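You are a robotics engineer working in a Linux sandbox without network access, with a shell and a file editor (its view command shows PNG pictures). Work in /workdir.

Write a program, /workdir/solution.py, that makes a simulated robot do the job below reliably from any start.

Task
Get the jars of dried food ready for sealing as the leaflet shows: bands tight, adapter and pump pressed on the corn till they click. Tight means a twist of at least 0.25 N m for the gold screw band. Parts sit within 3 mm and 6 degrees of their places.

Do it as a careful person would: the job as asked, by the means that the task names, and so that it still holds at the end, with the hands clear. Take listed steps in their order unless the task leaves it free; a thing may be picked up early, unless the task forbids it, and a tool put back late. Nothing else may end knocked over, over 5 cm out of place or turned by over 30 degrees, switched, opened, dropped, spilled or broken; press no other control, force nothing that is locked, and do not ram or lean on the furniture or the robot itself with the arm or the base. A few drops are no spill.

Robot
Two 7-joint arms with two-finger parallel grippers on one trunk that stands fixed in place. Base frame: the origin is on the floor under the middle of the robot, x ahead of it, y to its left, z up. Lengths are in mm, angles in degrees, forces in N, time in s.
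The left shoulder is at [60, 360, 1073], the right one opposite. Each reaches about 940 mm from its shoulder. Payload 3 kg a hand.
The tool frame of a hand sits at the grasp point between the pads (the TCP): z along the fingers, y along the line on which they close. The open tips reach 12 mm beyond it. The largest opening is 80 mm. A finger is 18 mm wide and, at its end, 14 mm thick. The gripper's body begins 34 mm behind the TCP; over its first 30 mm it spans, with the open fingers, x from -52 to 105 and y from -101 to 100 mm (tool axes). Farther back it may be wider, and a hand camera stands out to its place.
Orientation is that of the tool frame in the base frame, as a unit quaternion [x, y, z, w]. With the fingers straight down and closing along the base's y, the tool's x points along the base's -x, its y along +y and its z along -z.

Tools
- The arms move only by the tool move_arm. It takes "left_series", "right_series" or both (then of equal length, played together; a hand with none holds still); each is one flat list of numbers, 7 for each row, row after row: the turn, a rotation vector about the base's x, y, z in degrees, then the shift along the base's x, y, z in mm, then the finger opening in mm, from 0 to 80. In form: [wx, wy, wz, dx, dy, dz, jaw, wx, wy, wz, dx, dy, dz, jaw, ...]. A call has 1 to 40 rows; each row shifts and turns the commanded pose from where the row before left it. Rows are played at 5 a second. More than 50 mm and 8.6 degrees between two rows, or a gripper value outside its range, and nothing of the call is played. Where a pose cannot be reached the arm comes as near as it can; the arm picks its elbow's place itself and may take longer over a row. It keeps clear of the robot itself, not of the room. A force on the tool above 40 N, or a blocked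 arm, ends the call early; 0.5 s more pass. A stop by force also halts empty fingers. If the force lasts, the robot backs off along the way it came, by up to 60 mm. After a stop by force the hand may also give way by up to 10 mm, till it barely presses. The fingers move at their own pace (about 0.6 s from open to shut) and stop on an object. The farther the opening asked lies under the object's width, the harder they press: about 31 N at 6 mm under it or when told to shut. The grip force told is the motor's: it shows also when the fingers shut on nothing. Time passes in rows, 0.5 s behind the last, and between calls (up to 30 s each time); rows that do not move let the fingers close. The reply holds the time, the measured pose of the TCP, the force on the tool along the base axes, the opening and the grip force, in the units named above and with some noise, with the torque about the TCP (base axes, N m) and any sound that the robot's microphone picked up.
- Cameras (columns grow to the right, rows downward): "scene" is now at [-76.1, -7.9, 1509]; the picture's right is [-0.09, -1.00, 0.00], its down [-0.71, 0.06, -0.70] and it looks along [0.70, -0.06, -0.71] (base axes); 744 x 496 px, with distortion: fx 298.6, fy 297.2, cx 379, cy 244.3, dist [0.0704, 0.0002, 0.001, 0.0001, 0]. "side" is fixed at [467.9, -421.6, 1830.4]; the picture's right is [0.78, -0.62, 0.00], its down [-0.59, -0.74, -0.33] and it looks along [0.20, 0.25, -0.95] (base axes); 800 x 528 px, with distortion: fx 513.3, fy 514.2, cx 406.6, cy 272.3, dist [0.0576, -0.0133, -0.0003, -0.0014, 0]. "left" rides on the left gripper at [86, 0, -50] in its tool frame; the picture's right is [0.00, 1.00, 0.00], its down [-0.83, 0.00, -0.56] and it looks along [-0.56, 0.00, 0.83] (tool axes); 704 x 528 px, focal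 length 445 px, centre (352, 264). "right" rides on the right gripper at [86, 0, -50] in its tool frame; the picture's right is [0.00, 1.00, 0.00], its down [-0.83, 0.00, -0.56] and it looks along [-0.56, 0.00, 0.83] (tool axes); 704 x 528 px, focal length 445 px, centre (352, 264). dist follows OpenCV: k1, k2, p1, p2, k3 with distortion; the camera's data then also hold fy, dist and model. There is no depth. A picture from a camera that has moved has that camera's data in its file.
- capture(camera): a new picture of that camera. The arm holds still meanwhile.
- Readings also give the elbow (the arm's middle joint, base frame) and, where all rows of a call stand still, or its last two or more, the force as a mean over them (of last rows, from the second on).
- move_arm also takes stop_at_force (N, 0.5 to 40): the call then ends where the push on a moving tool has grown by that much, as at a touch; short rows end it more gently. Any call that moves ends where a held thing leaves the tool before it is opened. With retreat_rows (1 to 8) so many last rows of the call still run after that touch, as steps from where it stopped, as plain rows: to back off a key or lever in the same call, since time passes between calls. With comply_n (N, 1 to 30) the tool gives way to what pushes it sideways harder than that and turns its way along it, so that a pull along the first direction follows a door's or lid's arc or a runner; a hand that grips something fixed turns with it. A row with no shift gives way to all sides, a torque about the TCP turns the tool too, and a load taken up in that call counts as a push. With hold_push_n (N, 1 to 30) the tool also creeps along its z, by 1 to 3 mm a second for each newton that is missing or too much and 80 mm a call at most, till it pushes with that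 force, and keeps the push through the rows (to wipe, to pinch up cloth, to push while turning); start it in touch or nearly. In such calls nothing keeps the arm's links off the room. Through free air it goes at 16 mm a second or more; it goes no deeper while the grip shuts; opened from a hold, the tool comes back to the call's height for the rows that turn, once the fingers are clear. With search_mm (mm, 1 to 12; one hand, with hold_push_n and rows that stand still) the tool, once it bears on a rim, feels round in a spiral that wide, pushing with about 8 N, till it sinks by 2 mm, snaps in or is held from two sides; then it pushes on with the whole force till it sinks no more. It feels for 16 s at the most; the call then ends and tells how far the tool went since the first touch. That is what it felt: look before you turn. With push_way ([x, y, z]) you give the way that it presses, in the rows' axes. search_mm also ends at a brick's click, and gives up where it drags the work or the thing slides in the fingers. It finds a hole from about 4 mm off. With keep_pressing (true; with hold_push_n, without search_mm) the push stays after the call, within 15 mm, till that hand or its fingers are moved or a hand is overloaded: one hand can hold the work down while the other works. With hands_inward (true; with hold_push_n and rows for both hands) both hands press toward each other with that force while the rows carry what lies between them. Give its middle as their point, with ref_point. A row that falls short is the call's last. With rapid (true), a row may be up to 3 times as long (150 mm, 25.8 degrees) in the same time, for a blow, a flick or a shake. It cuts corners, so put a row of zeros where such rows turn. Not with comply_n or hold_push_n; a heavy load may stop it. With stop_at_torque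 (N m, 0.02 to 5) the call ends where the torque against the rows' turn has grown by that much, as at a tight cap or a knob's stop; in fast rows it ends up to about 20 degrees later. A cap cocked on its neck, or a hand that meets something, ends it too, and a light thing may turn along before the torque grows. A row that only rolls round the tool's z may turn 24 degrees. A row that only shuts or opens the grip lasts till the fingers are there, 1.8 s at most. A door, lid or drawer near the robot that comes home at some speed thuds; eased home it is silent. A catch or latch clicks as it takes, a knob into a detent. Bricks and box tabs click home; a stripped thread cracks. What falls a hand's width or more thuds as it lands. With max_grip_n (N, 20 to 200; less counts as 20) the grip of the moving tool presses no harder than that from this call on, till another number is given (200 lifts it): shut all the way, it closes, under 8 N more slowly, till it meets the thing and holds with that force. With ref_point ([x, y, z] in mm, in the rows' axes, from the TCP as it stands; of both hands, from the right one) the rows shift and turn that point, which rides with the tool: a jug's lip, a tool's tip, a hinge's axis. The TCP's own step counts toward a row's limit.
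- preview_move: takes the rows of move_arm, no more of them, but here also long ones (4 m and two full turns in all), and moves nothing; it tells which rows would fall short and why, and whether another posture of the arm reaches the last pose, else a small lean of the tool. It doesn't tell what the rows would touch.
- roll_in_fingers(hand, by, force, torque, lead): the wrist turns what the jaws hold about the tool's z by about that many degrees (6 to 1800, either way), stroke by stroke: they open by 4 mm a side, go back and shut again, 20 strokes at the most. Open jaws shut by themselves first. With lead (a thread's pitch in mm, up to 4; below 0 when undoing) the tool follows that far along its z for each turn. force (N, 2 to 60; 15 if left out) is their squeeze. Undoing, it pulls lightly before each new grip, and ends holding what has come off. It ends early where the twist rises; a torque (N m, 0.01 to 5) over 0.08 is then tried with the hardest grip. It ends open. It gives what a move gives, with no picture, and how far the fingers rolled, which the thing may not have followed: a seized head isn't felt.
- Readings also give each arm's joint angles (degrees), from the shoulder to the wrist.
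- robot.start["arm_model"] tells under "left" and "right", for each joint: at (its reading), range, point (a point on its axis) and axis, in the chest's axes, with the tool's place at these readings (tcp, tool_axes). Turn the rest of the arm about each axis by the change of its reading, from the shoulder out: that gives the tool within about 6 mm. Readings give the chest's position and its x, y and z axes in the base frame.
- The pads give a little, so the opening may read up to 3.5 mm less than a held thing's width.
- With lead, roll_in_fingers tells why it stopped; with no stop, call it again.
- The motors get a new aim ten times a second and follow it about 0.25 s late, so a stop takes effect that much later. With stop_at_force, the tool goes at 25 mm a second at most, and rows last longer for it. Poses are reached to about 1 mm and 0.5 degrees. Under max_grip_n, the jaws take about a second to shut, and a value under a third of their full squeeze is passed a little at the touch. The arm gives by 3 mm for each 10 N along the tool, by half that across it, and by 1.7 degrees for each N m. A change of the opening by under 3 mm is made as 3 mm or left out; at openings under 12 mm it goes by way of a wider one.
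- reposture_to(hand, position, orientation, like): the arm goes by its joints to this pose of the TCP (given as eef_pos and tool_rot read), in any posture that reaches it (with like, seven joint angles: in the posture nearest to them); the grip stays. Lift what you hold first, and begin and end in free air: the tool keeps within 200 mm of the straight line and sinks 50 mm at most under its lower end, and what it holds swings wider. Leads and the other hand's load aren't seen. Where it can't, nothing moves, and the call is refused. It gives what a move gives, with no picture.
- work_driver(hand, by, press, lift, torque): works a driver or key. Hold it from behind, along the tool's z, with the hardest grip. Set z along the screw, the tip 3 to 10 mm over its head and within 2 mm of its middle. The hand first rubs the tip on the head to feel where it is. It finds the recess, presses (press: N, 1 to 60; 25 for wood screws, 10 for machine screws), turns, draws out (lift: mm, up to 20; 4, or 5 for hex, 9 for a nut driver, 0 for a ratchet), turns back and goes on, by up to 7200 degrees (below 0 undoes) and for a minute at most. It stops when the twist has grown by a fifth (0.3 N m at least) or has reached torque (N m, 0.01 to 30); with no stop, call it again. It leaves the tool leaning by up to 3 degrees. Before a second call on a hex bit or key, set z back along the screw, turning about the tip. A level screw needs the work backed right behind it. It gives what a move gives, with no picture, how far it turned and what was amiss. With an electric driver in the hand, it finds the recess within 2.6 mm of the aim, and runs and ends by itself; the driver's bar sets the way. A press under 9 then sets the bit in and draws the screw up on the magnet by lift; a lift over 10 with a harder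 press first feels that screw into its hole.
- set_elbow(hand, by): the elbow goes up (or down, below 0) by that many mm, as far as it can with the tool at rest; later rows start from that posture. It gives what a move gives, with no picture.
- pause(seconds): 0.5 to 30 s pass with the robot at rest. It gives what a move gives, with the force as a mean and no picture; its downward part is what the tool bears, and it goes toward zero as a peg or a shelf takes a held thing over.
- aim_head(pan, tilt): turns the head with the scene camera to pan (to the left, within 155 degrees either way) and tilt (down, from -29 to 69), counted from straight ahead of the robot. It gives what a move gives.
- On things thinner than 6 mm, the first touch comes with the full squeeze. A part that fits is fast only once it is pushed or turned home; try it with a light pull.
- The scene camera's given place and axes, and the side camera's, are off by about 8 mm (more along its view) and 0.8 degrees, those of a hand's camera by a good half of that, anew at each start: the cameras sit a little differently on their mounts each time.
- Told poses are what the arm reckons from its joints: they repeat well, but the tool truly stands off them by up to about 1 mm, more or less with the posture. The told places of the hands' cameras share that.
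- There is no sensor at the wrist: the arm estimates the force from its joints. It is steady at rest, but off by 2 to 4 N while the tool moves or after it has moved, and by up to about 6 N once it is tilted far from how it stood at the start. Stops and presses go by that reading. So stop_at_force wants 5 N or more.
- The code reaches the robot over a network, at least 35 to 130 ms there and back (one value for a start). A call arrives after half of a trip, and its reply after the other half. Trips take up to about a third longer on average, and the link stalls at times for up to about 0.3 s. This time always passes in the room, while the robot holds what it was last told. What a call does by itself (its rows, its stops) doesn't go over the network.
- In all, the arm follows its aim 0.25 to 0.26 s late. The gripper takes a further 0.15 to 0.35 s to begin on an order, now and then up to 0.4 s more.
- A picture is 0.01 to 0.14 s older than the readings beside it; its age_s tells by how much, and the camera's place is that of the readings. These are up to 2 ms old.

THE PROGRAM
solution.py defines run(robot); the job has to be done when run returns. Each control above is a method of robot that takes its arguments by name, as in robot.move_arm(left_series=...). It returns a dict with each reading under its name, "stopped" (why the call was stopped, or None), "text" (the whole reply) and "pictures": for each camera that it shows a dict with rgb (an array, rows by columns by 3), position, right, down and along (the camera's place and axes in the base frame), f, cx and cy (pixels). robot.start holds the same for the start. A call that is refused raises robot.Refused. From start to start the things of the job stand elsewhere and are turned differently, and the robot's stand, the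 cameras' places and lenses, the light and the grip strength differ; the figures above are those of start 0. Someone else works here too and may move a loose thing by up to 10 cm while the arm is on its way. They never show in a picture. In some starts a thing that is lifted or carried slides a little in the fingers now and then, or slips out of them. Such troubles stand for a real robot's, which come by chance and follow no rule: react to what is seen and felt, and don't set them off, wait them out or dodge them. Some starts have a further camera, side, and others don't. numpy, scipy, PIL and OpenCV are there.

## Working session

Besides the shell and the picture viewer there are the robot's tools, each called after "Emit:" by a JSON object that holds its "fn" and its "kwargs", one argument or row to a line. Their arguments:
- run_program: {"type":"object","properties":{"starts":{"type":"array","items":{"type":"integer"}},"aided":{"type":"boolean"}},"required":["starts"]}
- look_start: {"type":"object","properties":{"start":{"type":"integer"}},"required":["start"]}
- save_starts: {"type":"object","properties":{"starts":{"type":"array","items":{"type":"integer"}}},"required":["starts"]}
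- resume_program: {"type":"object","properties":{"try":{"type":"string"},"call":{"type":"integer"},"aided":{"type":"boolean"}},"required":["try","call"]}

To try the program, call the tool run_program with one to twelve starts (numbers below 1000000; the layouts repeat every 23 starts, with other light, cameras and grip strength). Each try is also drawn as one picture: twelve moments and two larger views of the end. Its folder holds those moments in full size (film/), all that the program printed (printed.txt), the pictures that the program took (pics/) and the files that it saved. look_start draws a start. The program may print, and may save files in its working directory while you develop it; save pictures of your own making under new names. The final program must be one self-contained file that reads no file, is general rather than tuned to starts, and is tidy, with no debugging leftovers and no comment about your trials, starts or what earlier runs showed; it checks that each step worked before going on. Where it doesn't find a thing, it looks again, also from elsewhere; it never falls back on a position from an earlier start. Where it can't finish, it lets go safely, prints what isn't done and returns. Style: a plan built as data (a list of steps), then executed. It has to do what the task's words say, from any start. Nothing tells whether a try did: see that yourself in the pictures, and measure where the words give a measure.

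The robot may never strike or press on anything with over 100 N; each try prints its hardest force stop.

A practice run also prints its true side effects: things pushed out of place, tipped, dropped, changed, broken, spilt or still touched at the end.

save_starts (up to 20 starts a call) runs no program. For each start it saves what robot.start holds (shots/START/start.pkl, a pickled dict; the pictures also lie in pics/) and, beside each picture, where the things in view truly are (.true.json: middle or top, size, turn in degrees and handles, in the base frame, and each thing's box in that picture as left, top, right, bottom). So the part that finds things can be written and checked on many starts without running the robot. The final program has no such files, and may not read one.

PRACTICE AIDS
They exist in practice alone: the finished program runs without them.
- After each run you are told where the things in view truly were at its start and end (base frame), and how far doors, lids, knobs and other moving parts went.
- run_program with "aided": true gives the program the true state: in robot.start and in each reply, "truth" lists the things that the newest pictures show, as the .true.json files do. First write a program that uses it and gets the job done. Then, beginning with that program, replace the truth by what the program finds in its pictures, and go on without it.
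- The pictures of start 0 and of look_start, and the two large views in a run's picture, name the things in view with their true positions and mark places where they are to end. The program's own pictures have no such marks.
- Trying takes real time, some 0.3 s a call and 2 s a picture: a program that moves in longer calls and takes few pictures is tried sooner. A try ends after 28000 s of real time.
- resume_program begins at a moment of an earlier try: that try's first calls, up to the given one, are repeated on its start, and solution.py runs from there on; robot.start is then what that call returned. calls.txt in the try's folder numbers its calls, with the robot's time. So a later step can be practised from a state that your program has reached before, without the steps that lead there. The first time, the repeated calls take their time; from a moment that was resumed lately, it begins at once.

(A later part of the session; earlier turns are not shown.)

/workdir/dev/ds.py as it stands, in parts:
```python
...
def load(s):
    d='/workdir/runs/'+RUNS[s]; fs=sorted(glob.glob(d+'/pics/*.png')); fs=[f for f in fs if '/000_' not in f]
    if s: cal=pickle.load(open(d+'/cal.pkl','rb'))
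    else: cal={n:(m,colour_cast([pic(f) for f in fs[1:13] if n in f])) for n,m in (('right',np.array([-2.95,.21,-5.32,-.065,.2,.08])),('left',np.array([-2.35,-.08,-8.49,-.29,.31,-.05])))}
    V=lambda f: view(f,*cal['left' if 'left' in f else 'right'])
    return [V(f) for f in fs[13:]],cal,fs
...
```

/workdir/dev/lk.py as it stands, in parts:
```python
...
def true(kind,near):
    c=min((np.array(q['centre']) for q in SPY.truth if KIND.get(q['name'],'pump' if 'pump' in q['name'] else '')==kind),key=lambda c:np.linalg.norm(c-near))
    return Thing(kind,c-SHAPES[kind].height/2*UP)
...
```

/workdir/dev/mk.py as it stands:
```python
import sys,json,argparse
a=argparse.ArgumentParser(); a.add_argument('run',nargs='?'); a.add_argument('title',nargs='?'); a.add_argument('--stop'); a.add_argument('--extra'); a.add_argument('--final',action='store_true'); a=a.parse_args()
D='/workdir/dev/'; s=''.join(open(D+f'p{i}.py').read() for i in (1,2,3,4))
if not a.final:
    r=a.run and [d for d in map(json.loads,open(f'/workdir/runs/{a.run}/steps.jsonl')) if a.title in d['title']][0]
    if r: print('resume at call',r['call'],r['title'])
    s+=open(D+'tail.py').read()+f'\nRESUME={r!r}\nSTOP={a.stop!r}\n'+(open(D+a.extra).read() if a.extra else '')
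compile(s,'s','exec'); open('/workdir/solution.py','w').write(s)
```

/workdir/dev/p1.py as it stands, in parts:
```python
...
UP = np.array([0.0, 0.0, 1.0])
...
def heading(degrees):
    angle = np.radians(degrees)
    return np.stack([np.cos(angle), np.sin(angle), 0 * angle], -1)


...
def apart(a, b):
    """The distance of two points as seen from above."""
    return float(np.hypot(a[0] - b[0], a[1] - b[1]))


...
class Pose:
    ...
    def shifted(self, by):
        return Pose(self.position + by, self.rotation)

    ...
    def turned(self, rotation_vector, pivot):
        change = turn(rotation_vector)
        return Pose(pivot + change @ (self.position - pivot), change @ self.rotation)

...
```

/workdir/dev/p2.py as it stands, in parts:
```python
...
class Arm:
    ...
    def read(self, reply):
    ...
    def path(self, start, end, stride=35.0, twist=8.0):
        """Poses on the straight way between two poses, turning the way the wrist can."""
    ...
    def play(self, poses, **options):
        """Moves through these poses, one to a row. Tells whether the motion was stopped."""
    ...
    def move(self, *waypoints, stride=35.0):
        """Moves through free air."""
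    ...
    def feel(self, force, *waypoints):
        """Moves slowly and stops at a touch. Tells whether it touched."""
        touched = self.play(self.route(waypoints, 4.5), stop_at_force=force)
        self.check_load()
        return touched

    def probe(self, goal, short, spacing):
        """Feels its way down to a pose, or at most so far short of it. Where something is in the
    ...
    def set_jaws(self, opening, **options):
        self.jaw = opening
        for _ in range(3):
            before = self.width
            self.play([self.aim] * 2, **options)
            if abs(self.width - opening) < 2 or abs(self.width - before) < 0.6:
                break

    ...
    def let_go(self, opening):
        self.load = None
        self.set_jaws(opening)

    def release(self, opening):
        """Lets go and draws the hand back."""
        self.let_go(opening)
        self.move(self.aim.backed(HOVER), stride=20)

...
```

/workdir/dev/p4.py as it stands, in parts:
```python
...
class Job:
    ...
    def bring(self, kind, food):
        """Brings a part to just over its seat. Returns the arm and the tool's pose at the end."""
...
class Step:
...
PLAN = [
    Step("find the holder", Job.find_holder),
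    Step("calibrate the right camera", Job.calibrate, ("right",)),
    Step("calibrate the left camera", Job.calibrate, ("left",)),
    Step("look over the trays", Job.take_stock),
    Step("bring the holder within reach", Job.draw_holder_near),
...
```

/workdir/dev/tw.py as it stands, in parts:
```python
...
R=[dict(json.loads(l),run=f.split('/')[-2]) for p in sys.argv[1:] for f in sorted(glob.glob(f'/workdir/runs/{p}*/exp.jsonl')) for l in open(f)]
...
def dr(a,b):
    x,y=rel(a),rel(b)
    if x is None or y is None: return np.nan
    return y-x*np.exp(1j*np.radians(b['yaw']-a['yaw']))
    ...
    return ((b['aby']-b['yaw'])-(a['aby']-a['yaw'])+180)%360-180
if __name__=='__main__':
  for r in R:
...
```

```bash
cd /workdir; cat dev/tw.py | head -12; tail -1 runs/073_start54/looks.jsonl | python -c "
import json,sys
d=json.loads(sys.stdin.read()); print(d['truth'])"; python - <<'EOF'
import json,glob
for f in sorted(glob.glob('/workdir/runs/073_start54/pics/*'))[-3:]: print(f)
f=sorted(glob.glob('/workdir/shots/*/pics/*true.json'))
print(len(f))
if f:
    d=json.load(open(f[0])); print(str(d)[:700])
EOF
```

```text
import json,glob,sys,numpy as np
np.set_printoptions(precision=1,suppress=True,linewidth=200)
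R=[dict(json.loads(l),run=f.split('/')[-2]) for p in sys.argv[1:] for f in sorted(glob.glob(f'/workdir/runs/{p}*/exp.jsonl')) for l in open(f)]
def rel(t):
    if not t or not t['ab']: return None
    return complex(t['ab'][0]-t['jar'][0],t['ab'][1]-t['jar'][1])
def dr(a,b):
    x,y=rel(a),rel(b)
    if x is None or y is None: return np.nan
    return y-x*np.exp(1j*np.radians(b['yaw']-a['yaw']))
def dy(a,b):
    if rel(a) is None or rel(b) is None: return np.nan
[{'name': 'jar holder', 'centre': [679.0, -28.0, 758.0], 'size': [224.0, 230.0, 37.0], 'yaw': -92.0, 'tilt': 0}, {'name': 'jar of dried corn', 'centre': [623.0, -84.0, 808.0], 'size': [73.0, 73.0, 98.0], 'yaw': -120.0, 'tilt': 0}, {'name': 'oxygen absorber', 'centre': [526.0, 411.0, 752.0], 'size': [36.0, 36.0, 16.0], 'yaw': -61.0, 'tilt': 0}, {'name': 'gold jar lid', 'centre': [521.0, -227.0, 758.0], 'size': [68.0, 68.0, 3.0], 'yaw': -89.0, 'tilt': 0}, {'name': 'jar of dried peas', 'centre': [541.0, 285.0, 793.0], 'size': [73.0, 73.0, 98.0], 'yaw': -90.0, 'tilt': 0}, {'name': 'oxygen absorber', 'centre': [617.0, 404.0, 752.0], 'size': [36.0, 36.0, 16.0], 'yaw': -12.0, 'tilt': 0}, {'name': 'gold jar lid', 'centre': [522.0, -327.0, 758.0], 'size': [68.0, 68.0, 3.0], 'yaw': -89.0, 'tilt': 0}, {'name': 'jar of dried carrots', 'centre': [645.0, 185.0, 793.0], 'size': [73.0, 73.0, 98.0], 'yaw': -90.0, 'tilt': 0}, {'name': 'oxygen absorber', 'centre': [676.0, 370.0, 752.0], 'size': [36.0, 36.0, 16.0], 'yaw': 167.0, 'tilt': 0}, {'name': 'gold jar lid', 'centre': [625.0, -226.0, 758.0], 'size': [68.0, 68.0, 3.0], 'yaw': -89.0, 'tilt': 0}, {'name': 'jar of dried beets', 'centre': [645.0, 285.0, 793.0], 'size': [73.0, 73.0, 98.0], 'yaw': -90.0, 'tilt': 0}, {'name': 'oxygen absorber', 'centre': [622.0, -86.0, 835.0], 'size':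 [36.0, 36.0, 16.0], 'yaw': -143.0, 'tilt': 0}, {'name': 'gold jar lid', 'centre': [622.0, -83.0, 857.0], 'size': [68.0, 68.0, 3.0], 'yaw': -50.0, 'tilt': 0}, {'name': 'gold screw band', 'centre': [523.0, -427.0, 753.0], 'size': [73.0, 71.0, 17.0], 'yaw': -89.0, 'tilt': 0}, {'name': 'gold screw band', 'centre': [627.0, -426.0, 753.0], 'size': [73.0, 71.0, 17.0], 'yaw': -89.0, 'tilt': 0}, {'name': 'gold screw band', 'centre': [715.0, -387.0, 753.0], 'size': [73.0, 71.0, 17.0], 'yaw': -83.0, 'tilt': 0}]
/workdir/runs/073_start54/pics/150_right.png
/workdir/runs/073_start54/pics/152_right.json
/workdir/runs/073_start54/pics/152_right.png
92
{'time_s': 0.0, 'things': [{'name': 'jar holder', 'centre': [724.0, -129.0, 758.0], 'size': [224.0, 230.0, 37.0], 'yaw': -1.0, 'tilt': 0, 'foot_top_z': [740.0, 777.0], 'box': [0, 201, 253, 391]}, {'name': 'jar of dried corn', 'centre': [591.0, 85.0, 793.0], 'size': [73.0, 73.0, 98.0], 'yaw': -90.0, 'tilt': 0, 'foot_top_z': [744.0, 842.0], 'box': [281, 140, 380, 275]}, {'name': 'oxygen absorber', 'centre': [580.0, 290.0, 752.0], 'size': [36.0, 36.0, 16.0], 'yaw': -90.0, 'tilt': 0, 'foot_top_z': [744.0, 760.0], 'box': [553, 148, 604, 194]}, {'name': 'gold jar lid', 'centre': [591.0, -325.0, 758.0], 'size': [68.0, 68.0, 3.0], 'yaw': -90.0, 'tilt': 0, 'foot_top_z': [756.0, 759.0]}, {'name': 'jar
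```

```bash
cd /workdir; cat > dev/x14.py <<'EOF'

OUT=open('exp.jsonl','w')
def note(food):
    c=SPY.r.capture(camera='right'); T=c.get('truth') or []; p=c['pictures']['right']
    j=[t for t in T if t['name'].endswith('dried '+food)][0]; o=[t for t in T if 'absorber' in t['name'] and apart(t['centre'],j['centre'])<35]; l=[t for t in T if 'lid' in t['name'] and apart(t['centre'],j['centre'])<35]
    return dict(jar=j['centre'],yaw=j.get('yaw'),tilt=j.get('tilt'),ab=o[0]['centre'] if o else None,aby=o[0].get('yaw') if o else None,lid=l and l[0]['centre'],jb=j.get('box'),abb=o and o[0].get('box'),lb=l and l[0].get('box'),cam=[p[k] for k in ('position','right','down','along')])
def experiment(job,food):
    rng=np.random.default_rng(); R={}
    def rec(look=True):
        o=SPY.last; R['ph'].append(dict(F=o['right_contact_force'],T=o['right_wrist_torque'],p=o['right_eef_pos'],q=o['right_tool_rot'],w=o['right_gripper_width'],t=note(food) if look else None))
    arm,pose=job.bring('adapter',food); arm.probe(pose.shifted(16*UP),2.5,1.8); arm.let_go(52); rest=pose.shifted(12*UP)
    for k in range(32):
        mode=k%4; drop=(4,2,1,-1.5)[mode]; d=np.append(rng.normal(0,.6,2),0); R=dict(mode=mode,d=d,ph=[])
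        arm.move(rest); arm.set_jaws(0,max_grip_n=200); rec(); here=arm.aim
        arm.move(here.shifted(6*UP),stride=3); arm.move(here.shifted(6*UP+d)); rec()
        if R['ph'][-1]['t']['jar'][2]>809: print('jar lifted',k); arm.move(here); arm.let_go(52); break
        arm.feel(8,here.shifted(drop*UP+d)); rec(); arm.let_go(52); rec()
        print(json.dumps(R,default=lambda x:np.asarray(x).tolist()),file=OUT,flush=True)
    arm.release(52)
PLAN[5:]=[s for s in PLAN[5:-2] if 'corn' in s.title]+[Step('cycles',experiment,('corn',))]
ATTEMPTS=3
EOF
python dev/mk.py --extra x14.py
```

```text
(no output)
```

Emit:
{"fn": "run_program", "kwargs": {
  "starts": [20,49,32,54],
  "aided": true
}}

```text
start 20: the program ran to its end; ended at 547 s after 436 calls; force stops 0; side effects: none; picture: runs/074_start20/film.png
truly, at the start (base frame, mm): jar holder middle [712.0, -120.0, 758.0], turned -7.0 degrees; jar of dried corn middle [535.0, 71.0, 793.0], turned -109.0 degrees; oxygen absorber middle [530.0, 290.0, 752.0], turned -90.0 degrees; gold jar lid middle [541.0, -325.0, 758.0], turned -90.0 degrees; jar of dried peas middle [533.0, 200.0, 793.0], turned -46.0 degrees; oxygen absorber middle [588.0, 311.0, 752.0], turned 167.0 degrees; gold jar lid middle [541.0, -425.0, 758.0], turned -90.0 degrees; jar of dried carrots middle [645.0, 85.0, 793.0], turned -90.0 degrees; oxygen absorber middle [722.0, 218.0, 752.0], turned 169.0 degrees; gold jar lid middle [645.0, -325.0, 758.0], turned -90.0 degrees; jar of dried beets middle [645.0, 185.0, 793.0], turned -90.0 degrees; oxygen absorber middle [742.0, 301.0, 752.0], turned -116.0 degrees; gold jar lid middle [645.0, -425.0, 758.0], turned -90.0 degrees; gold screw band middle [541.0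, -525.0, 753.0], turned -90.0 degrees; gold screw band middle [645.0, -525.0, 753.0], turned -90.0 degrees; gold screw band middle [746.0, -451.0, 753.0], turned -139.0 degrees
truly, at the end (base frame, mm): jar holder middle [673.0, -119.0, 758.0], turned -7.0 degrees; jar of dried corn middle [723.0, -181.0, 808.0], turned -167.0 degrees; oxygen absorber middle [530.0, 290.0, 752.0], turned -90.0 degrees; gold jar lid middle [541.0, -325.0, 758.0], turned -90.0 degrees; jar of dried peas middle [533.0, 200.0, 793.0], turned -46.0 degrees; oxygen absorber middle [588.0, 311.0, 752.0], turned 167.0 degrees; gold jar lid middle [541.0, -425.0, 758.0], turned -90.0 degrees; jar of dried carrots middle [645.0, 85.0, 793.0], turned -90.0 degrees; oxygen absorber middle [722.0, 218.0, 752.0], turned 168.0 degrees; gold jar lid middle [645.0, -325.0, 758.0], turned -90.0 degrees; jar of dried beets middle [645.0, 185.0, 793.0], turned -90.0 degrees; oxygen absorber middle [725.0, -180.0, 835.0], turned -66.0 degrees; gold jar lid middle [724.0, -182.0, 857.0], turned -77.0 degrees; gold screw band middle [541.0, -525.0, 753.0], turned -90.0 degrees; gold screw band middle [645.0, -525.0, 753.0], turned -90.0 degrees; gold screw band middle [746.0, -451.0, 753.0], turned -139.0 degrees
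stand the corn in the holder: the corn is not to be seen where it was
jar lifted 27
The jars are ready for sealing.

start 49: the program ran to its end; ended at 369 s after 203 calls; force stops 0; side effects: none; picture: runs/074_start49/film.png
truly, at the start (base frame, mm): jar holder middle [709.0, -174.0, 758.0], turned -84.0 degrees; jar of dried corn middle [591.0, 35.0, 793.0], turned -90.0 degrees; oxygen absorber middle [510.0, 120.0, 748.0], turned -62.0 degrees; gold jar lid middle [592.0, -371.0, 758.0], turned -92.0 degrees; jar of dried peas middle [591.0, 135.0, 793.0], turned -90.0 degrees; oxygen absorber middle [579.0, 224.0, 752.0], turned -93.0 degrees; gold jar lid middle [589.0, -471.0, 758.0], turned -92.0 degrees; jar of dried carrots middle [695.0, 35.0, 793.0], turned -90.0 degrees; oxygen absorber middle [720.0, 240.0, 752.0], turned -90.0 degrees; gold jar lid middle [696.0, -374.0, 758.0], turned -92.0 degrees; jar of dried beets middle [695.0, 135.0, 793.0], turned -90.0 degrees; oxygen absorber middle [820.0, 221.0, 752.0], turned 59.0 degrees; gold jar lid middle [693.0, -474.0, 758.0], turned -92.0 degrees; gold screw band middle [586.0, -571.0, 753.0], turned -92.0 degrees; gold screw band middle [690.0, -574.0, 753.0], turned -92.0 degrees; gold screw band middle [803.0, -533.0, 753.0], turned -167.0 degrees
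truly, at the end (base frame, mm): jar holder middle [630.0, -164.0, 758.0], turned -85.0 degrees; jar of dried corn middle [580.0, -227.0, 808.0], turned 155.0 degrees; oxygen absorber middle [510.0, 120.0, 748.0], turned -62.0 degrees; gold jar lid middle [592.0, -371.0, 758.0], turned -92.0 degrees; jar of dried peas middle [591.0, 135.0, 793.0], turned -90.0 degrees; oxygen absorber middle [579.0, 224.0, 752.0], turned -93.0 degrees; gold jar lid middle [589.0, -471.0, 758.0], turned -92.0 degrees; jar of dried carrots middle [695.0, 35.0, 793.0], turned -90.0 degrees; oxygen absorber middle [580.0, -230.0, 835.0], turned -110.0 degrees; gold jar lid middle [696.0, -374.0, 758.0], turned -92.0 degrees; jar of dried beets middle [695.0, 135.0, 793.0], turned -90.0 degrees; oxygen absorber middle [820.0, 221.0, 752.0], turned 59.0 degrees; gold jar lid middle [581.0, -227.0, 857.0], turned -68.0 degrees; gold screw band middle [586.0, -571.0, 753.0], turned -92.0 degrees; gold screw band middle [690.0, -574.0, 753.0], turned -92.0 degrees; gold screw band middle [803.0, -533.0, 753.0], turned -167.0 degrees
cycles: the adapter slipped out of the fingers
jar lifted 4
The jars are ready for sealing.

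start 32: the program ran to its end; ended at 502 s after 448 calls; force stops 0; side effects: none; picture: runs/074_start32/film.png
truly, at the start (base frame, mm): jar holder middle [729.0, 35.0, 758.0], turned -100.0 degrees; jar of dried corn middle [604.0, 238.0, 793.0], turned -89.0 degrees; oxygen absorber middle [596.0, 462.0, 752.0], turned 77.0 degrees; gold jar lid middle [574.0, -177.0, 758.0], turned -88.0 degrees; jar of dried peas middle [614.0, 339.0, 793.0], turned -98.0 degrees; oxygen absorber middle [665.0, 428.0, 752.0], turned 136.0 degrees; gold jar lid middle [577.0, -277.0, 758.0], turned -88.0 degrees; jar of dried carrots middle [708.0, 240.0, 793.0], turned -89.0 degrees; oxygen absorber middle [737.0, 475.0, 752.0], turned 97.0 degrees; gold jar lid middle [678.0, -173.0, 758.0], turned -88.0 degrees; jar of dried beets middle [705.0, 340.0, 793.0], turned -89.0 degrees; oxygen absorber middle [829.0, 431.0, 752.0], turned 153.0 degrees; gold jar lid middle [681.0, -273.0, 758.0], turned -88.0 degrees; gold screw band middle [581.0, -377.0, 753.0], turned -88.0 degrees; gold screw band middle [685.0, -373.0, 753.0], turned -88.0 degrees; gold screw band middle [783.0, -310.0, 753.0], turned -46.0 degrees
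truly, at the end (base frame, mm): jar holder middle [640.0, 36.0, 758.0], turned -99.0 degrees; jar of dried corn middle [577.0, -12.0, 808.0], turned -116.0 degrees; oxygen absorber middle [578.0, -13.0, 835.0], turned 85.0 degrees; gold jar lid middle [574.0, -177.0, 758.0], turned -88.0 degrees; jar of dried peas middle [614.0, 339.0, 793.0], turned -98.0 degrees; oxygen absorber middle [665.0, 428.0, 752.0], turned 136.0 degrees; gold jar lid middle [577.0, -277.0, 758.0], turned -88.0 degrees; jar of dried carrots middle [708.0, 240.0, 793.0], turned -89.0 degrees; oxygen absorber middle [737.0, 475.0, 752.0], turned 97.0 degrees; gold jar lid middle [678.0, -173.0, 758.0], turned -88.0 degrees; jar of dried beets middle [705.0, 340.0, 793.0], turned -89.0 degrees; oxygen absorber middle [829.0, 431.0, 752.0], turned 153.0 degrees; gold jar lid middle [577.0, -11.0, 857.0], turned 42.0 degrees; gold screw band middle [581.0, -377.0, 753.0], turned -88.0 degrees; gold screw band middle [685.0, -373.0, 753.0], turned -88.0 degrees; gold screw band middle [783.0, -310.0, 753.0], turned -46.0 degrees
jar lifted 28
The jars are ready for sealing.

start 54: the program ran to its end; ended at 410 s after 336 calls; force stops 0; side effects: none; picture: runs/074_start54/film.png
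truly, at the start (base frame, mm): jar holder middle [693.0, -29.0, 758.0], turned -92.0 degrees; jar of dried corn middle [541.0, 185.0, 793.0], turned -90.0 degrees; oxygen absorber middle [526.0, 411.0, 752.0], turned -61.0 degrees; gold jar lid middle [521.0, -227.0, 758.0], turned -89.0 degrees; jar of dried peas middle [541.0, 285.0, 793.0], turned -90.0 degrees; oxygen absorber middle [617.0, 404.0, 752.0], turned -12.0 degrees; gold jar lid middle [522.0, -327.0, 758.0], turned -89.0 degrees; jar of dried carrots middle [645.0, 185.0, 793.0], turned -90.0 degrees; oxygen absorber middle [676.0, 370.0, 752.0], turned 167.0 degrees; gold jar lid middle [625.0, -226.0, 758.0], turned -89.0 degrees; jar of dried beets middle [645.0, 285.0, 793.0], turned -90.0 degrees; oxygen absorber middle [771.0, 380.0, 752.0], turned -63.0 degrees; gold jar lid middle [626.0, -326.0, 758.0], turned -89.0 degrees; gold screw band middle [523.0, -427.0, 753.0], turned -89.0 degrees; gold screw band middle [627.0, -426.0, 753.0], turned -89.0 degrees; gold screw band middle [715.0, -387.0, 753.0], turned -83.0 degrees
truly, at the end (base frame, mm): jar holder middle [679.0, -27.0, 758.0], turned -92.0 degrees; jar of dried corn middle [621.0, -82.0, 808.0], turned -119.0 degrees; oxygen absorber middle [526.0, 411.0, 752.0], turned -61.0 degrees; gold jar lid middle [521.0, -227.0, 758.0], turned -89.0 degrees; jar of dried peas middle [541.0, 285.0, 793.0], turned -90.0 degrees; oxygen absorber middle [617.0, 404.0, 752.0], turned -12.0 degrees; gold jar lid middle [522.0, -327.0, 758.0], turned -89.0 degrees; jar of dried carrots middle [645.0, 185.0, 793.0], turned -90.0 degrees; oxygen absorber middle [676.0, 370.0, 752.0], turned 167.0 degrees; gold jar lid middle [625.0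, -226.0, 758.0], turned -89.0 degrees; jar of dried beets middle [645.0, 285.0, 793.0], turned -90.0 degrees; oxygen absorber middle [624.0, -81.0, 835.0], turned -144.0 degrees; gold jar lid middle [621.0, -82.0, 857.0], turned -57.0 degrees; gold screw band middle [523.0, -427.0, 753.0], turned -89.0 degrees; gold screw band middle [627.0, -426.0, 753.0], turned -89.0 degrees; gold screw band middle [715.0, -387.0, 753.0], turned -83.0 degrees
jar lifted 20
The jars are ready for sealing.
```

```bash
cd /workdir/dev; cat > tw4.py <<'EOF'
from tw import *
import collections, itertools
from scipy.optimize import least_squares
from scipy.spatial.transform import Rotation as Ro
def box(P,cam):
    p,r,d,a=map(np.array,cam); Q=P-p; u=352+445*(Q@r)/(Q@a); v=264+445*(Q@d)/(Q@a)
    return np.array([u.min(),v.min(),u.max(),v.max()])
def sub(c,b,cam,rad,h):
    th=np.linspace(0,2*np.pi,48,endpoint=False)
    S=np.array([(rad*np.cos(t),rad*np.sin(t),z) for t in th for z in (-h/2,h/2)])
    ok=(np.array(b)>1)&(np.array(b)<[702,526,702,526])
    s=least_squares(lambda x:(box(S+[*x,c[2]],cam)-b)[ok],c[:2]); return complex(*s.x),np.abs(s.fun).max()
def fine(t):
    if not t['ab'] or not t['abb']: return None
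    a,e=sub(t['ab'],t['abb'],t['cam'],18,16); j,f=sub(t['jar'],t['jb'],t['cam'],36.5,98); return a,j,e,f,t['yaw']
if __name__=='__main__':
    for r in R[:3]:
        for p in r['ph']: t=p['t']; print(t['ab'],t['jar'],t['abb'],t['jb'],np.round(fine(t),2))
    G=collections.defaultdict(list)
    for r in R:
        t=[p['t'] for p in r['ph']]; G[r['mode']].append([dr(t[0],t[1]),dr(t[1],t[2]),dr(t[2],t[3]),dr(t[1],t[3]),complex(*r['d'][:2])])
    for k,v in sorted(G.items()): v=np.array(v); print(k,len(v),'rms',np.sqrt(np.nanmean(abs(v)**2,0)).round(2).tolist(),'mean',np.nanmean(v,0).round(1).tolist(),'max',np.nanmax(abs(v),0))
EOF
python tw4.py 074
```

```text
Traceback (most recent call last):
  File "/workdir/dev/tw4.py", line 18, in <module>
    for p in r['ph']: t=p['t']; print(t['ab'],t['jar'],t['abb'],t['jb'],np.round(fine(t),2))
                                                                        ~~~~~~~~^^^^^^^^^^^
TypeError: unsupported operand type(s) for *: 'NoneType' and 'float'
```

```bash
cd /workdir/dev; python - <<'EOF'
import re
s=open('tw4.py').read()
s=s.replace("""    for r in R[:3]:
        for p in r['ph']: t=p['t']; print(t['ab'],t['jar'],t['abb'],t['jb'],np.round(fine(t),2))
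""","""    print(sum(bool(p['t']['abb']) for r in R for p in r['ph']),[R[0]['ph'][0]['t'][k] for k in ('jb','lb')])
""")
open('tw4.py','w').write(s)
EOF
python tw4.py 074; python - <<'EOF'
import sys; sys.argv=['','074']; sys.path.insert(0,'/workdir/dev')
from tw import *
for r in R:
    t=[p['t'] for p in r['ph']]; P=r['ph']
    d=[dr(t[i],t[i+1]) for i in range(3)]
    if max(map(abs,d))>1.5: print(r['run'][9:],r['mode'],np.array(r['d'][:2]),np.round(d,1),'jar',[np.subtract(t[i+1]['jar'],t[i]['jar']).astype(int).tolist() for i in range(3)],'F',np.round(P[2]['F']))
EOF
```

```text
0 [None, None]
0 20 rms [0.63, 0.0, 1.08, 1.08, 0.71] mean [(-0.2+0.1j), 0j, -0.3j, -0.3j, (-0-0.1j)] max [1.4 0.  2.3 2.3 1.5]
1 20 rms [0.22, 0.0, 1.63, 1.63, 0.92] mean [(-0+0j), 0j, (0.2-0.1j), (0.2-0.1j), (0.1+0.2j)] max [1.  0.  4.1 4.1 2.2]
2 20 rms [0.39, 0.86, 1.16, 1.44, 0.75] mean [0j, (0.2-0.1j), (-0.1+0.3j), (0.2+0.2j), (0.2+0j)] max [1.  3.  4.2 4.2 1.2]
3 19 rms [0.4, 1.28, 1.34, 1.91, 0.84] mean [(0.1+0j), (0.3+0.3j), (-0.2+0j), (0.1+0.3j), (0.1+0.3j)] max [1.  2.2 5.1 5.1 1.2]
20 1 [-0.7  0.3] [ 0.+0.j  0.+0.j -2.+1.j] jar [[0, 0, 0], [0, 0, 0], [-1, 0, 0]] F [ 1. -0.  1.]
20 0 [-0.4 -0.9] [ 0.+0.j   0.+0.j  -1.-2.1j] jar [[0, 0, 0], [0, 0, 0], [-1, -1, 0]] F [ 0.  0. -0.]
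20 3 [-0.7  0.2] [ 1.+0.j -2.+1.j  0.+0.j] jar [[-1, 0, 0], [-1, -1, 0], [0, 0, 0]] F [-1. -0.  3.]
20 0 [ 0.3 -0.7] [0.+1.j 0.+0.j 1.-2.j] jar [[-1, 0, 0], [0, 0, 0], [1, 0, 0]] F [-0.  1. -1.]
20 2 [ 0.2 -1. ] [0.+0.j 0.+0.j 2.+2.j] jar [[0, 0, 0], [0, 0, 0], [0, -1, 0]] F [ 0.  1. -0.]
32 1 [1.6 1.5] [0.+0.j 0.+0.j 2.+1.j] jar [[0, 0, 0], [0, 0, 0], [0, 0, 0]] F [-0. -0. -0.]
32 1 [ 0.8 -0.5] [0.+0.j 0.+0.j 1.-4.j] jar [[0, 0, 0], [0, 0, 0], [-1, 0, 0]] F [-0. -1. -0.]
32 2 [0.3 0.5] [ 0.+0.j  0.+0.j -3.+3.j] jar [[-1, 0, 0], [0, 0, 0], [0, 0, 0]] F [-1. -1. -0.]
32 0 [-1.2  1. ] [-1.+0.j  0.+0.j -2.+0.j] jar [[0, 0, 0], [0, 0, 0], [0, 1, 0]] F [ 0.  0. -1.]
32 3 [-1.1  0.1] [ 0.+0.j  0.+0.j -5.-1.j] jar [[0, 0, 0], [0, 0, 0], [-1, 0, 0]] F [-0. -1. -1.]
54 3 [0.5 0. ] [0.+0.j 2.+0.j 0.+0.j] jar [[0, 0, 0], [0, 1, 0], [0, -1, 0]] F [-2. -1. -0.]
54 1 [-0.1  0.1] [0.+0.j 0.+0.j 0.+2.j] jar [[0, 0, 0], [0, 0, 0], [0, 0, 0]] F [-0.  0. -2.]
54 3 [0.6 0. ] [0.+0.j 2.+0.j 0.+0.j] jar [[0, 0, 0], [0, 0, 0], [0, 0, 0]] F [-1.  0.  1.]
54 1 [-0.4 -1.3] [0.+0.j 0.+0.j 0.-3.j] jar [[0, 0, 0], [0, 0, 0], [0, -1, 0]] F [-0. -0. -3.]
54 2 [ 0.2 -0.4] [-1.+0.j  3.+0.j  0.+0.j] jar [[0, 0, 0], [0, 0, 0], [0, 0, 0]] F [-0.  1. -2.]
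54 3 [-0.3  1.2] [1.+0.j 0.+0.j 0.+2.j] jar [[-1, 0, 0], [0, 0, 0], [1, 1, 0]] F [-0. -1. -1.]
```

```bash
cd /workdir; python - <<'EOF'
s=open('dev/x14.py').read()
a=s.index("    for k in range(32):"); b=s.index("    arm.release(52)")
s=s[:a]+'''    for k in range(72):
        mode=k%4; drop=(4,6,9,13)[mode]; d=np.append(rng.normal(0,.6,2),0); tilt=np.append(rng.normal(0,.5,2),0); R=dict(mode=mode,d=d,tilt=tilt,ph=[])
        arm.move(rest); arm.jaw=0; arm.play([arm.aim]*5,max_grip_n=200); here=arm.aim
        if abs(arm.width-33.2)>3: print('no grip',k); break
        goal=here.turned(tilt,here.position-40*UP).shifted(drop*UP+d)
        arm.move(here.shifted(4*UP),goal,stride=5); rec()
        if R['ph'][-1]['t']['jar'][2]>809: print('jar lifted',k); arm.move(here); arm.let_go(52); break
        arm.let_go(52); rec(); j=R['ph'][-1]['t']['jar']
        print(json.dumps(R,default=lambda x:np.asarray(x).tolist()),file=OUT,flush=True)
'''+s[b:]
open('dev/x15.py','w').write(s)
EOF
python dev/mk.py --extra x15.py
```

```text
(no output)
```

Emit:
{"fn": "run_program", "kwargs": {
  "starts": [20,32,54],
  "aided": true
}}

```text
start 20: the program ran to its end; ended at 362 s after 216 calls; force stops 0; side effects: none; picture: runs/075_start20/film.png
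truly, at the start (base frame, mm): jar holder middle [712.0, -120.0, 758.0], turned -7.0 degrees; jar of dried corn middle [535.0, 71.0, 793.0], turned -109.0 degrees; oxygen absorber middle [530.0, 290.0, 752.0], turned -90.0 degrees; gold jar lid middle [541.0, -325.0, 758.0], turned -90.0 degrees; jar of dried peas middle [533.0, 200.0, 793.0], turned -46.0 degrees; oxygen absorber middle [588.0, 311.0, 752.0], turned 167.0 degrees; gold jar lid middle [541.0, -425.0, 758.0], turned -90.0 degrees; jar of dried carrots middle [645.0, 85.0, 793.0], turned -90.0 degrees; oxygen absorber middle [722.0, 218.0, 752.0], turned 169.0 degrees; gold jar lid middle [645.0, -325.0, 758.0], turned -90.0 degrees; jar of dried beets middle [645.0, 185.0, 793.0], turned -90.0 degrees; oxygen absorber middle [742.0, 301.0, 752.0], turned -116.0 degrees; gold jar lid middle [645.0, -425.0, 758.0], turned -90.0 degrees; gold screw band middle [541.0, -525.0, 753.0], turned -90.0 degrees; gold screw band middle [645.0, -525.0, 753.0], turned -90.0 degrees; gold screw band middle [746.0, -451.0, 753.0], turned -139.0 degrees
truly, at the end (base frame, mm): jar holder middle [674.0, -119.0, 758.0], turned -8.0 degrees; jar of dried corn middle [724.0, -182.0, 808.0], turned -101.0 degrees; oxygen absorber middle [530.0, 290.0, 752.0], turned -90.0 degrees; gold jar lid middle [541.0, -325.0, 758.0], turned -90.0 degrees; jar of dried peas middle [533.0, 200.0, 793.0], turned -46.0 degrees; oxygen absorber middle [588.0, 311.0, 752.0], turned 167.0 degrees; gold jar lid middle [541.0, -425.0, 758.0], turned -90.0 degrees; jar of dried carrots middle [645.0, 85.0, 793.0], turned -90.0 degrees; oxygen absorber middle [722.0, 218.0, 752.0], turned 168.0 degrees; gold jar lid middle [645.0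, -325.0, 758.0], turned -90.0 degrees; jar of dried beets middle [645.0, 185.0, 793.0], turned -90.0 degrees; oxygen absorber middle [719.0, -180.0, 835.0], turned -70.0 degrees; gold jar lid middle [725.0, -181.0, 857.0], turned -146.0 degrees; gold screw band middle [541.0, -525.0, 753.0], turned -90.0 degrees; gold screw band middle [645.0, -525.0, 753.0], turned -90.0 degrees; gold screw band middle [746.0, -451.0, 753.0], turned -139.0 degrees
jar lifted 13
The jars are ready for sealing.

start 32: the program ran to its end; ended at 342 s after 210 calls; force stops 0; side effects: none; picture: runs/075_start32/film.png
truly, at the start (base frame, mm): jar holder middle [729.0, 35.0, 758.0], turned -100.0 degrees; jar of dried corn middle [604.0, 238.0, 793.0], turned -89.0 degrees; oxygen absorber middle [596.0, 462.0, 752.0], turned 77.0 degrees; gold jar lid middle [574.0, -177.0, 758.0], turned -88.0 degrees; jar of dried peas middle [614.0, 339.0, 793.0], turned -98.0 degrees; oxygen absorber middle [665.0, 428.0, 752.0], turned 136.0 degrees; gold jar lid middle [577.0, -277.0, 758.0], turned -88.0 degrees; jar of dried carrots middle [708.0, 240.0, 793.0], turned -89.0 degrees; oxygen absorber middle [737.0, 475.0, 752.0], turned 97.0 degrees; gold jar lid middle [678.0, -173.0, 758.0], turned -88.0 degrees; jar of dried beets middle [705.0, 340.0, 793.0], turned -89.0 degrees; oxygen absorber middle [829.0, 431.0, 752.0], turned 153.0 degrees; gold jar lid middle [681.0, -273.0, 758.0], turned -88.0 degrees; gold screw band middle [581.0, -377.0, 753.0], turned -88.0 degrees; gold screw band middle [685.0, -373.0, 753.0], turned -88.0 degrees; gold screw band middle [783.0, -310.0, 753.0], turned -46.0 degrees
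truly, at the end (base frame, mm): jar holder middle [639.0, 35.0, 758.0], turned -99.0 degrees; jar of dried corn middle [577.0, -14.0, 808.0], turned -119.0 degrees; oxygen absorber middle [581.0, -16.0, 835.0], turned 86.0 degrees; gold jar lid middle [574.0, -177.0, 758.0], turned -88.0 degrees; jar of dried peas middle [614.0, 339.0, 793.0], turned -98.0 degrees; oxygen absorber middle [665.0, 428.0, 752.0], turned 136.0 degrees; gold jar lid middle [577.0, -277.0, 758.0], turned -88.0 degrees; jar of dried carrots middle [708.0, 240.0, 793.0], turned -89.0 degrees; oxygen absorber middle [737.0, 475.0, 752.0], turned 97.0 degrees; gold jar lid middle [678.0, -173.0, 758.0], turned -88.0 degrees; jar of dried beets middle [705.0, 340.0, 793.0], turned -89.0 degrees; oxygen absorber middle [829.0, 431.0, 752.0], turned 153.0 degrees; gold jar lid middle [577.0, -13.0, 857.0], turned -51.0 degrees; gold screw band middle [581.0, -377.0, 753.0], turned -88.0 degrees; gold screw band middle [685.0, -373.0, 753.0], turned -88.0 degrees; gold screw band middle [783.0, -310.0, 753.0], turned -46.0 degrees
jar lifted 13
The jars are ready for sealing.

start 54: the program ran to its end; ended at 345 s after 217 calls; force stops 0; side effects: none; picture: runs/075_start54/film.png
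truly, at the start (base frame, mm): jar holder middle [693.0, -29.0, 758.0], turned -92.0 degrees; jar of dried corn middle [541.0, 185.0, 793.0], turned -90.0 degrees; oxygen absorber middle [526.0, 411.0, 752.0], turned -61.0 degrees; gold jar lid middle [521.0, -227.0, 758.0], turned -89.0 degrees; jar of dried peas middle [541.0, 285.0, 793.0], turned -90.0 degrees; oxygen absorber middle [617.0, 404.0, 752.0], turned -12.0 degrees; gold jar lid middle [522.0, -327.0, 758.0], turned -89.0 degrees; jar of dried carrots middle [645.0, 185.0, 793.0], turned -90.0 degrees; oxygen absorber middle [676.0, 370.0, 752.0], turned 167.0 degrees; gold jar lid middle [625.0, -226.0, 758.0], turned -89.0 degrees; jar of dried beets middle [645.0, 285.0, 793.0], turned -90.0 degrees; oxygen absorber middle [771.0, 380.0, 752.0], turned -63.0 degrees; gold jar lid middle [626.0, -326.0, 758.0], turned -89.0 degrees; gold screw band middle [523.0, -427.0, 753.0], turned -89.0 degrees; gold screw band middle [627.0, -426.0, 753.0], turned -89.0 degrees; gold screw band middle [715.0, -387.0, 753.0], turned -83.0 degrees
truly, at the end (base frame, mm): jar holder middle [680.0, -28.0, 758.0], turned -92.0 degrees; jar of dried corn middle [623.0, -84.0, 808.0], turned -120.0 degrees; oxygen absorber middle [526.0, 411.0, 752.0], turned -61.0 degrees; gold jar lid middle [521.0, -227.0, 758.0], turned -89.0 degrees; jar of dried peas middle [541.0, 285.0, 793.0], turned -90.0 degrees; oxygen absorber middle [617.0, 404.0, 752.0], turned -12.0 degrees; gold jar lid middle [522.0, -327.0, 758.0], turned -89.0 degrees; jar of dried carrots middle [645.0, 185.0, 793.0], turned -90.0 degrees; oxygen absorber middle [676.0, 370.0, 752.0], turned 167.0 degrees; gold jar lid middle [625.0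, -226.0, 758.0], turned -89.0 degrees; jar of dried beets middle [645.0, 285.0, 793.0], turned -90.0 degrees; oxygen absorber middle [624.0, -86.0, 835.0], turned -143.0 degrees; gold jar lid middle [624.0, -84.0, 857.0], turned -54.0 degrees; gold screw band middle [523.0, -427.0, 753.0], turned -89.0 degrees; gold screw band middle [627.0, -426.0, 753.0], turned -89.0 degrees; gold screw band middle [715.0, -387.0, 753.0], turned -83.0 degrees
jar lifted 16
The jars are ready for sealing.
```

```bash
cd /workdir/dev; python - <<'EOF'
import sys; sys.argv=['','075']; sys.path.insert(0,'/workdir/dev')
from tw import *
import collections
G=collections.defaultdict(list)
for r in R:
    t=[p['t'] for p in r['ph']]
    G[r['mode']].append(abs(dr(t[0],t[1])))
for k,v in sorted(G.items()): print(k,np.round(v,1))
EOF
```

```text
0 [1.4 1.4 0.  4.1 1.  1.4 1.4 2.2 1.  1.4 1.  0. ]
1 [0.  1.  1.  0.  1.  1.4 0.  0.  1.  1. ]
2 [0.  0.  1.4 1.  1.1 1.  1.  0.  1.  1.4]
3 [1.  1.  1.  1.  1.4 0.  1.  2.  1.  1.4]
```

```bash
cd /workdir; python - <<'EOF'
s=open('dev/x15.py').read()
s=s.replace("mode=k%4; drop=(4,6,9,13)[mode]","mode=k%3; drop=(6,8,11)[mode]").replace("range(72)","range(45)")
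s=s.replace("""        if R['ph'][-1]['t']['jar'][2]>809: print('jar lifted',k); arm.move(here); arm.let_go(52); break
""","""        for q in range(4):
            if R['ph'][-1]['t']['jar'][2]<=809: break
            low=here.shifted(5*UP); arm.move(low); arm.play([low.turned(4*heading(a),low.position-35*UP) for a in range(0,1080,60)]); arm.move(low,goal); R['ph']=[]; rec()
        else: print('jar lifted',k); arm.move(here); arm.let_go(52); break
""")
open('dev/x15.py','w').write(s)
EOF
python dev/mk.py --extra x15.py
```

```text
(no output)
```

Emit:
{"fn": "run_program", "kwargs": {
  "starts": [49,131,13,21],
  "aided": true
}}

```text
start 49: the program ran to its end; ended at 443 s after 339 calls; force stops 0; side effects: none; picture: runs/076_start49/film.png
truly, at the start (base frame, mm): jar holder middle [709.0, -174.0, 758.0], turned -84.0 degrees; jar of dried corn middle [591.0, 35.0, 793.0], turned -90.0 degrees; oxygen absorber middle [510.0, 120.0, 748.0], turned -62.0 degrees; gold jar lid middle [592.0, -371.0, 758.0], turned -92.0 degrees; jar of dried peas middle [591.0, 135.0, 793.0], turned -90.0 degrees; oxygen absorber middle [579.0, 224.0, 752.0], turned -93.0 degrees; gold jar lid middle [589.0, -471.0, 758.0], turned -92.0 degrees; jar of dried carrots middle [695.0, 35.0, 793.0], turned -90.0 degrees; oxygen absorber middle [720.0, 240.0, 752.0], turned -90.0 degrees; gold jar lid middle [696.0, -374.0, 758.0], turned -92.0 degrees; jar of dried beets middle [695.0, 135.0, 793.0], turned -90.0 degrees; oxygen absorber middle [820.0, 221.0, 752.0], turned 59.0 degrees; gold jar lid middle [693.0, -474.0, 758.0], turned -92.0 degrees; gold screw band middle [586.0, -571.0, 753.0], turned -92.0 degrees; gold screw band middle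 [690.0, -574.0, 753.0], turned -92.0 degrees; gold screw band middle [803.0, -533.0, 753.0], turned -167.0 degrees
truly, at the end (base frame, mm): jar holder middle [630.0, -164.0, 758.0], turned -84.0 degrees; jar of dried corn middle [582.0, -226.0, 808.0], turned 152.0 degrees; oxygen absorber middle [510.0, 120.0, 748.0], turned -62.0 degrees; gold jar lid middle [592.0, -371.0, 758.0], turned -92.0 degrees; jar of dried peas middle [591.0, 135.0, 793.0], turned -90.0 degrees; oxygen absorber middle [579.0, 224.0, 752.0], turned -93.0 degrees; gold jar lid middle [589.0, -471.0, 758.0], turned -92.0 degrees; jar of dried carrots middle [695.0, 35.0, 793.0], turned -90.0 degrees; oxygen absorber middle [583.0, -217.0, 835.0], turned -110.0 degrees; gold jar lid middle [696.0, -374.0, 758.0], turned -92.0 degrees; jar of dried beets middle [695.0, 135.0, 793.0], turned -90.0 degrees; oxygen absorber middle [820.0, 221.0, 752.0], turned 59.0 degrees; gold jar lid middle [582.0, -226.0, 857.0], turned -72.0 degrees; gold screw band middle [586.0, -571.0, 753.0], turned -92.0 degrees; gold screw band middle [690.0, -574.0, 753.0], turned -92.0 degrees; gold screw band middle [803.0, -533.0, 753.0], turned -167.0 degrees
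no grip 37
The jars are ready for sealing.

start 131: the program ran to its end; ended at 497 s after 381 calls; force stops 0; side effects: none; picture: runs/076_start131/film.png
truly, at the start (base frame, mm): jar holder middle [775.0, -177.0, 758.0], turned -95.0 degrees; jar of dried corn middle [654.0, 38.0, 793.0], turned -86.0 degrees; oxygen absorber middle [622.0, 210.0, 752.0], turned -28.0 degrees; gold jar lid middle [641.0, -375.0, 758.0], turned -90.0 degrees; jar of dried peas middle [647.0, 138.0, 793.0], turned -86.0 degrees; oxygen absorber middle [664.0, 271.0, 752.0], turned -173.0 degrees; gold jar lid middle [641.0, -475.0, 758.0], turned -90.0 degrees; jar of dried carrots middle [757.0, 45.0, 793.0], turned -86.0 degrees; oxygen absorber middle [768.0, 251.0, 752.0], turned -86.0 degrees; gold jar lid middle [745.0, -375.0, 758.0], turned -90.0 degrees; jar of dried beets middle [754.0, 174.0, 793.0], turned 180.0 degrees; oxygen absorber middle [864.0, 259.0, 752.0], turned 154.0 degrees; gold jar lid middle [745.0, -475.0, 758.0], turned -90.0 degrees; gold screw band middle [641.0, -575.0, 753.0], turned -90.0 degrees; gold screw band middle [745.0, -575.0, 753.0], turned -90.0 degrees; gold screw band middle [835.0, -523.0, 753.0], turned -170.0 degrees
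truly, at the end (base frame, mm): jar holder middle [644.0, -153.0, 758.0], turned -96.0 degrees; jar of dried corn middle [583.0, -205.0, 808.0], turned 174.0 degrees; oxygen absorber middle [622.0, 210.0, 752.0], turned -28.0 degrees; gold jar lid middle [641.0, -375.0, 758.0], turned -90.0 degrees; jar of dried peas middle [647.0, 138.0, 793.0], turned -86.0 degrees; oxygen absorber middle [580.0, -203.0, 835.0], turned -170.0 degrees; gold jar lid middle [641.0, -475.0, 758.0], turned -90.0 degrees; jar of dried carrots middle [757.0, 45.0, 793.0], turned -86.0 degrees; oxygen absorber middle [768.0, 251.0, 752.0], turned -86.0 degrees; gold jar lid middle [745.0, -375.0, 758.0], turned -90.0 degrees; jar of dried beets middle [754.0, 174.0, 793.0], turned 180.0 degrees; oxygen absorber middle [864.0, 259.0, 752.0], turned 154.0 degrees; gold jar lid middle [583.0, -205.0, 857.0], turned -50.0 degrees; gold screw band middle [641.0, -575.0, 753.0], turned -90.0 degrees; gold screw band middle [745.0, -575.0, 753.0], turned -90.0 degrees; gold screw band middle [835.0, -523.0, 753.0], turned -170.0 degrees
no grip 43
The jars are ready for sealing.

start 13: the program ran to its end; ended at 509 s after 401 calls; force stops 0; side effects: none; picture: runs/076_start13/film.png
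truly, at the start (base frame, mm): jar holder middle [817.0, -123.0, 758.0], turned -90.0 degrees; jar of dried corn middle [641.0, 85.0, 793.0], turned -90.0 degrees; oxygen absorber middle [605.0, 307.0, 752.0], turned -130.0 degrees; gold jar lid middle [636.0, -309.0, 758.0], turned -92.0 degrees; jar of dried peas middle [641.0, 185.0, 793.0], turned -90.0 degrees; oxygen absorber middle [703.0, 263.0, 752.0], turned -11.0 degrees; gold jar lid middle [632.0, -409.0, 758.0], turned -92.0 degrees; jar of dried carrots middle [745.0, 85.0, 793.0], turned -90.0 degrees; oxygen absorber middle [771.0, 263.0, 752.0], turned 20.0 degrees; gold jar lid middle [740.0, -313.0, 758.0], turned -92.0 degrees; jar of dried beets middle [745.0, 185.0, 793.0], turned -90.0 degrees; oxygen absorber middle [858.0, 220.0, 752.0], turned -162.0 degrees; gold jar lid middle [736.0, -413.0, 758.0], turned -92.0 degrees; gold screw band middle [628.0, -509.0, 753.0], turned -92.0 degrees; gold screw band middle [727.0, -502.0, 753.0], turned 74.0 degrees; gold screw band middle [836.0, -517.0, 753.0], turned -92.0 degrees
truly, at the end (base frame, mm): jar holder middle [685.0, -97.0, 758.0], turned -90.0 degrees; jar of dried corn middle [631.0, -155.0, 808.0], turned -168.0 degrees; oxygen absorber middle [605.0, 307.0, 752.0], turned -130.0 degrees; gold jar lid middle [636.0, -309.0, 758.0], turned -92.0 degrees; jar of dried peas middle [641.0, 185.0, 793.0], turned -90.0 degrees; oxygen absorber middle [703.0, 263.0, 752.0], turned -11.0 degrees; gold jar lid middle [632.0, -409.0, 758.0], turned -92.0 degrees; jar of dried carrots middle [745.0, 85.0, 793.0], turned -90.0 degrees; oxygen absorber middle [771.0, 263.0, 752.0], turned 20.0 degrees; gold jar lid middle [740.0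, -313.0, 758.0], turned -92.0 degrees; jar of dried beets middle [745.0, 185.0, 793.0], turned -90.0 degrees; oxygen absorber middle [639.0, -153.0, 835.0], turned 127.0 degrees; gold jar lid middle [631.0, -155.0, 857.0], turned -78.0 degrees; gold screw band middle [628.0, -509.0, 753.0], turned -92.0 degrees; gold screw band middle [727.0, -502.0, 753.0], turned 74.0 degrees; gold screw band middle [836.0, -517.0, 753.0], turned -92.0 degrees
The jars are ready for sealing.

start 21: the program ran to its end; ended at 373 s after 285 calls; force stops 0; side effects: none; picture: runs/076_start21/film.png
truly, at the start (base frame, mm): jar holder middle [663.0, -117.0, 758.0], turned -85.0 degrees; jar of dried corn middle [591.0, 85.0, 793.0], turned -90.0 degrees; oxygen absorber middle [512.0, 161.0, 748.0], turned -11.0 degrees; gold jar lid middle [586.0, -329.0, 758.0], turned -88.0 degrees; jar of dried peas middle [591.0, 185.0, 793.0], turned -90.0 degrees; oxygen absorber middle [555.0, 317.0, 752.0], turned 20.0 degrees; gold jar lid middle [590.0, -429.0, 758.0], turned -88.0 degrees; jar of dried carrots middle [695.0, 85.0, 793.0], turned -90.0 degrees; oxygen absorber middle [717.0, 318.0, 752.0], turned 78.0 degrees; gold jar lid middle [690.0, -325.0, 758.0], turned -88.0 degrees; jar of dried beets middle [695.0, 185.0, 793.0], turned -90.0 degrees; oxygen absorber middle [787.0, 227.0, 752.0], turned 35.0 degrees; gold jar lid middle [694.0, -425.0, 758.0], turned -88.0 degrees; gold screw band middle [593.0, -529.0, 753.0], turned -88.0 degrees; gold screw band middle [718.0, -520.0, 753.0], turned -53.0 degrees; gold screw band middle [817.0, -525.0, 753.0], turned 93.0 degrees
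truly, at the end (base frame, mm): jar holder middle [663.0, -117.0, 758.0], turned -85.0 degrees; jar of dried corn middle [614.0, -178.0, 808.0], turned -175.0 degrees; oxygen absorber middle [512.0, 161.0, 748.0], turned -11.0 degrees; gold jar lid middle [586.0, -329.0, 758.0], turned -88.0 degrees; jar of dried peas middle [591.0, 185.0, 793.0], turned -90.0 degrees; oxygen absorber middle [555.0, 317.0, 752.0], turned 20.0 degrees; gold jar lid middle [590.0, -429.0, 758.0], turned -88.0 degrees; jar of dried carrots middle [695.0, 85.0, 793.0], turned -90.0 degrees; oxygen absorber middle [717.0, 318.0, 752.0], turned 78.0 degrees; gold jar lid middle [690.0, -325.0, 758.0], turned -88.0 degrees; jar of dried beets middle [695.0, 185.0, 793.0], turned -90.0 degrees; oxygen absorber middle [610.0, -178.0, 835.0], turned 70.0 degrees; gold jar lid middle [613.0, -179.0, 857.0], turned -109.0 degrees; gold screw band middle [593.0, -529.0, 753.0], turned -88.0 degrees; gold screw band middle [718.0, -520.0, 753.0], turned -53.0 degrees; gold screw band middle [817.0, -525.0, 753.0], turned 93.0 degrees
no grip 31
The jars are ready for sealing.
```

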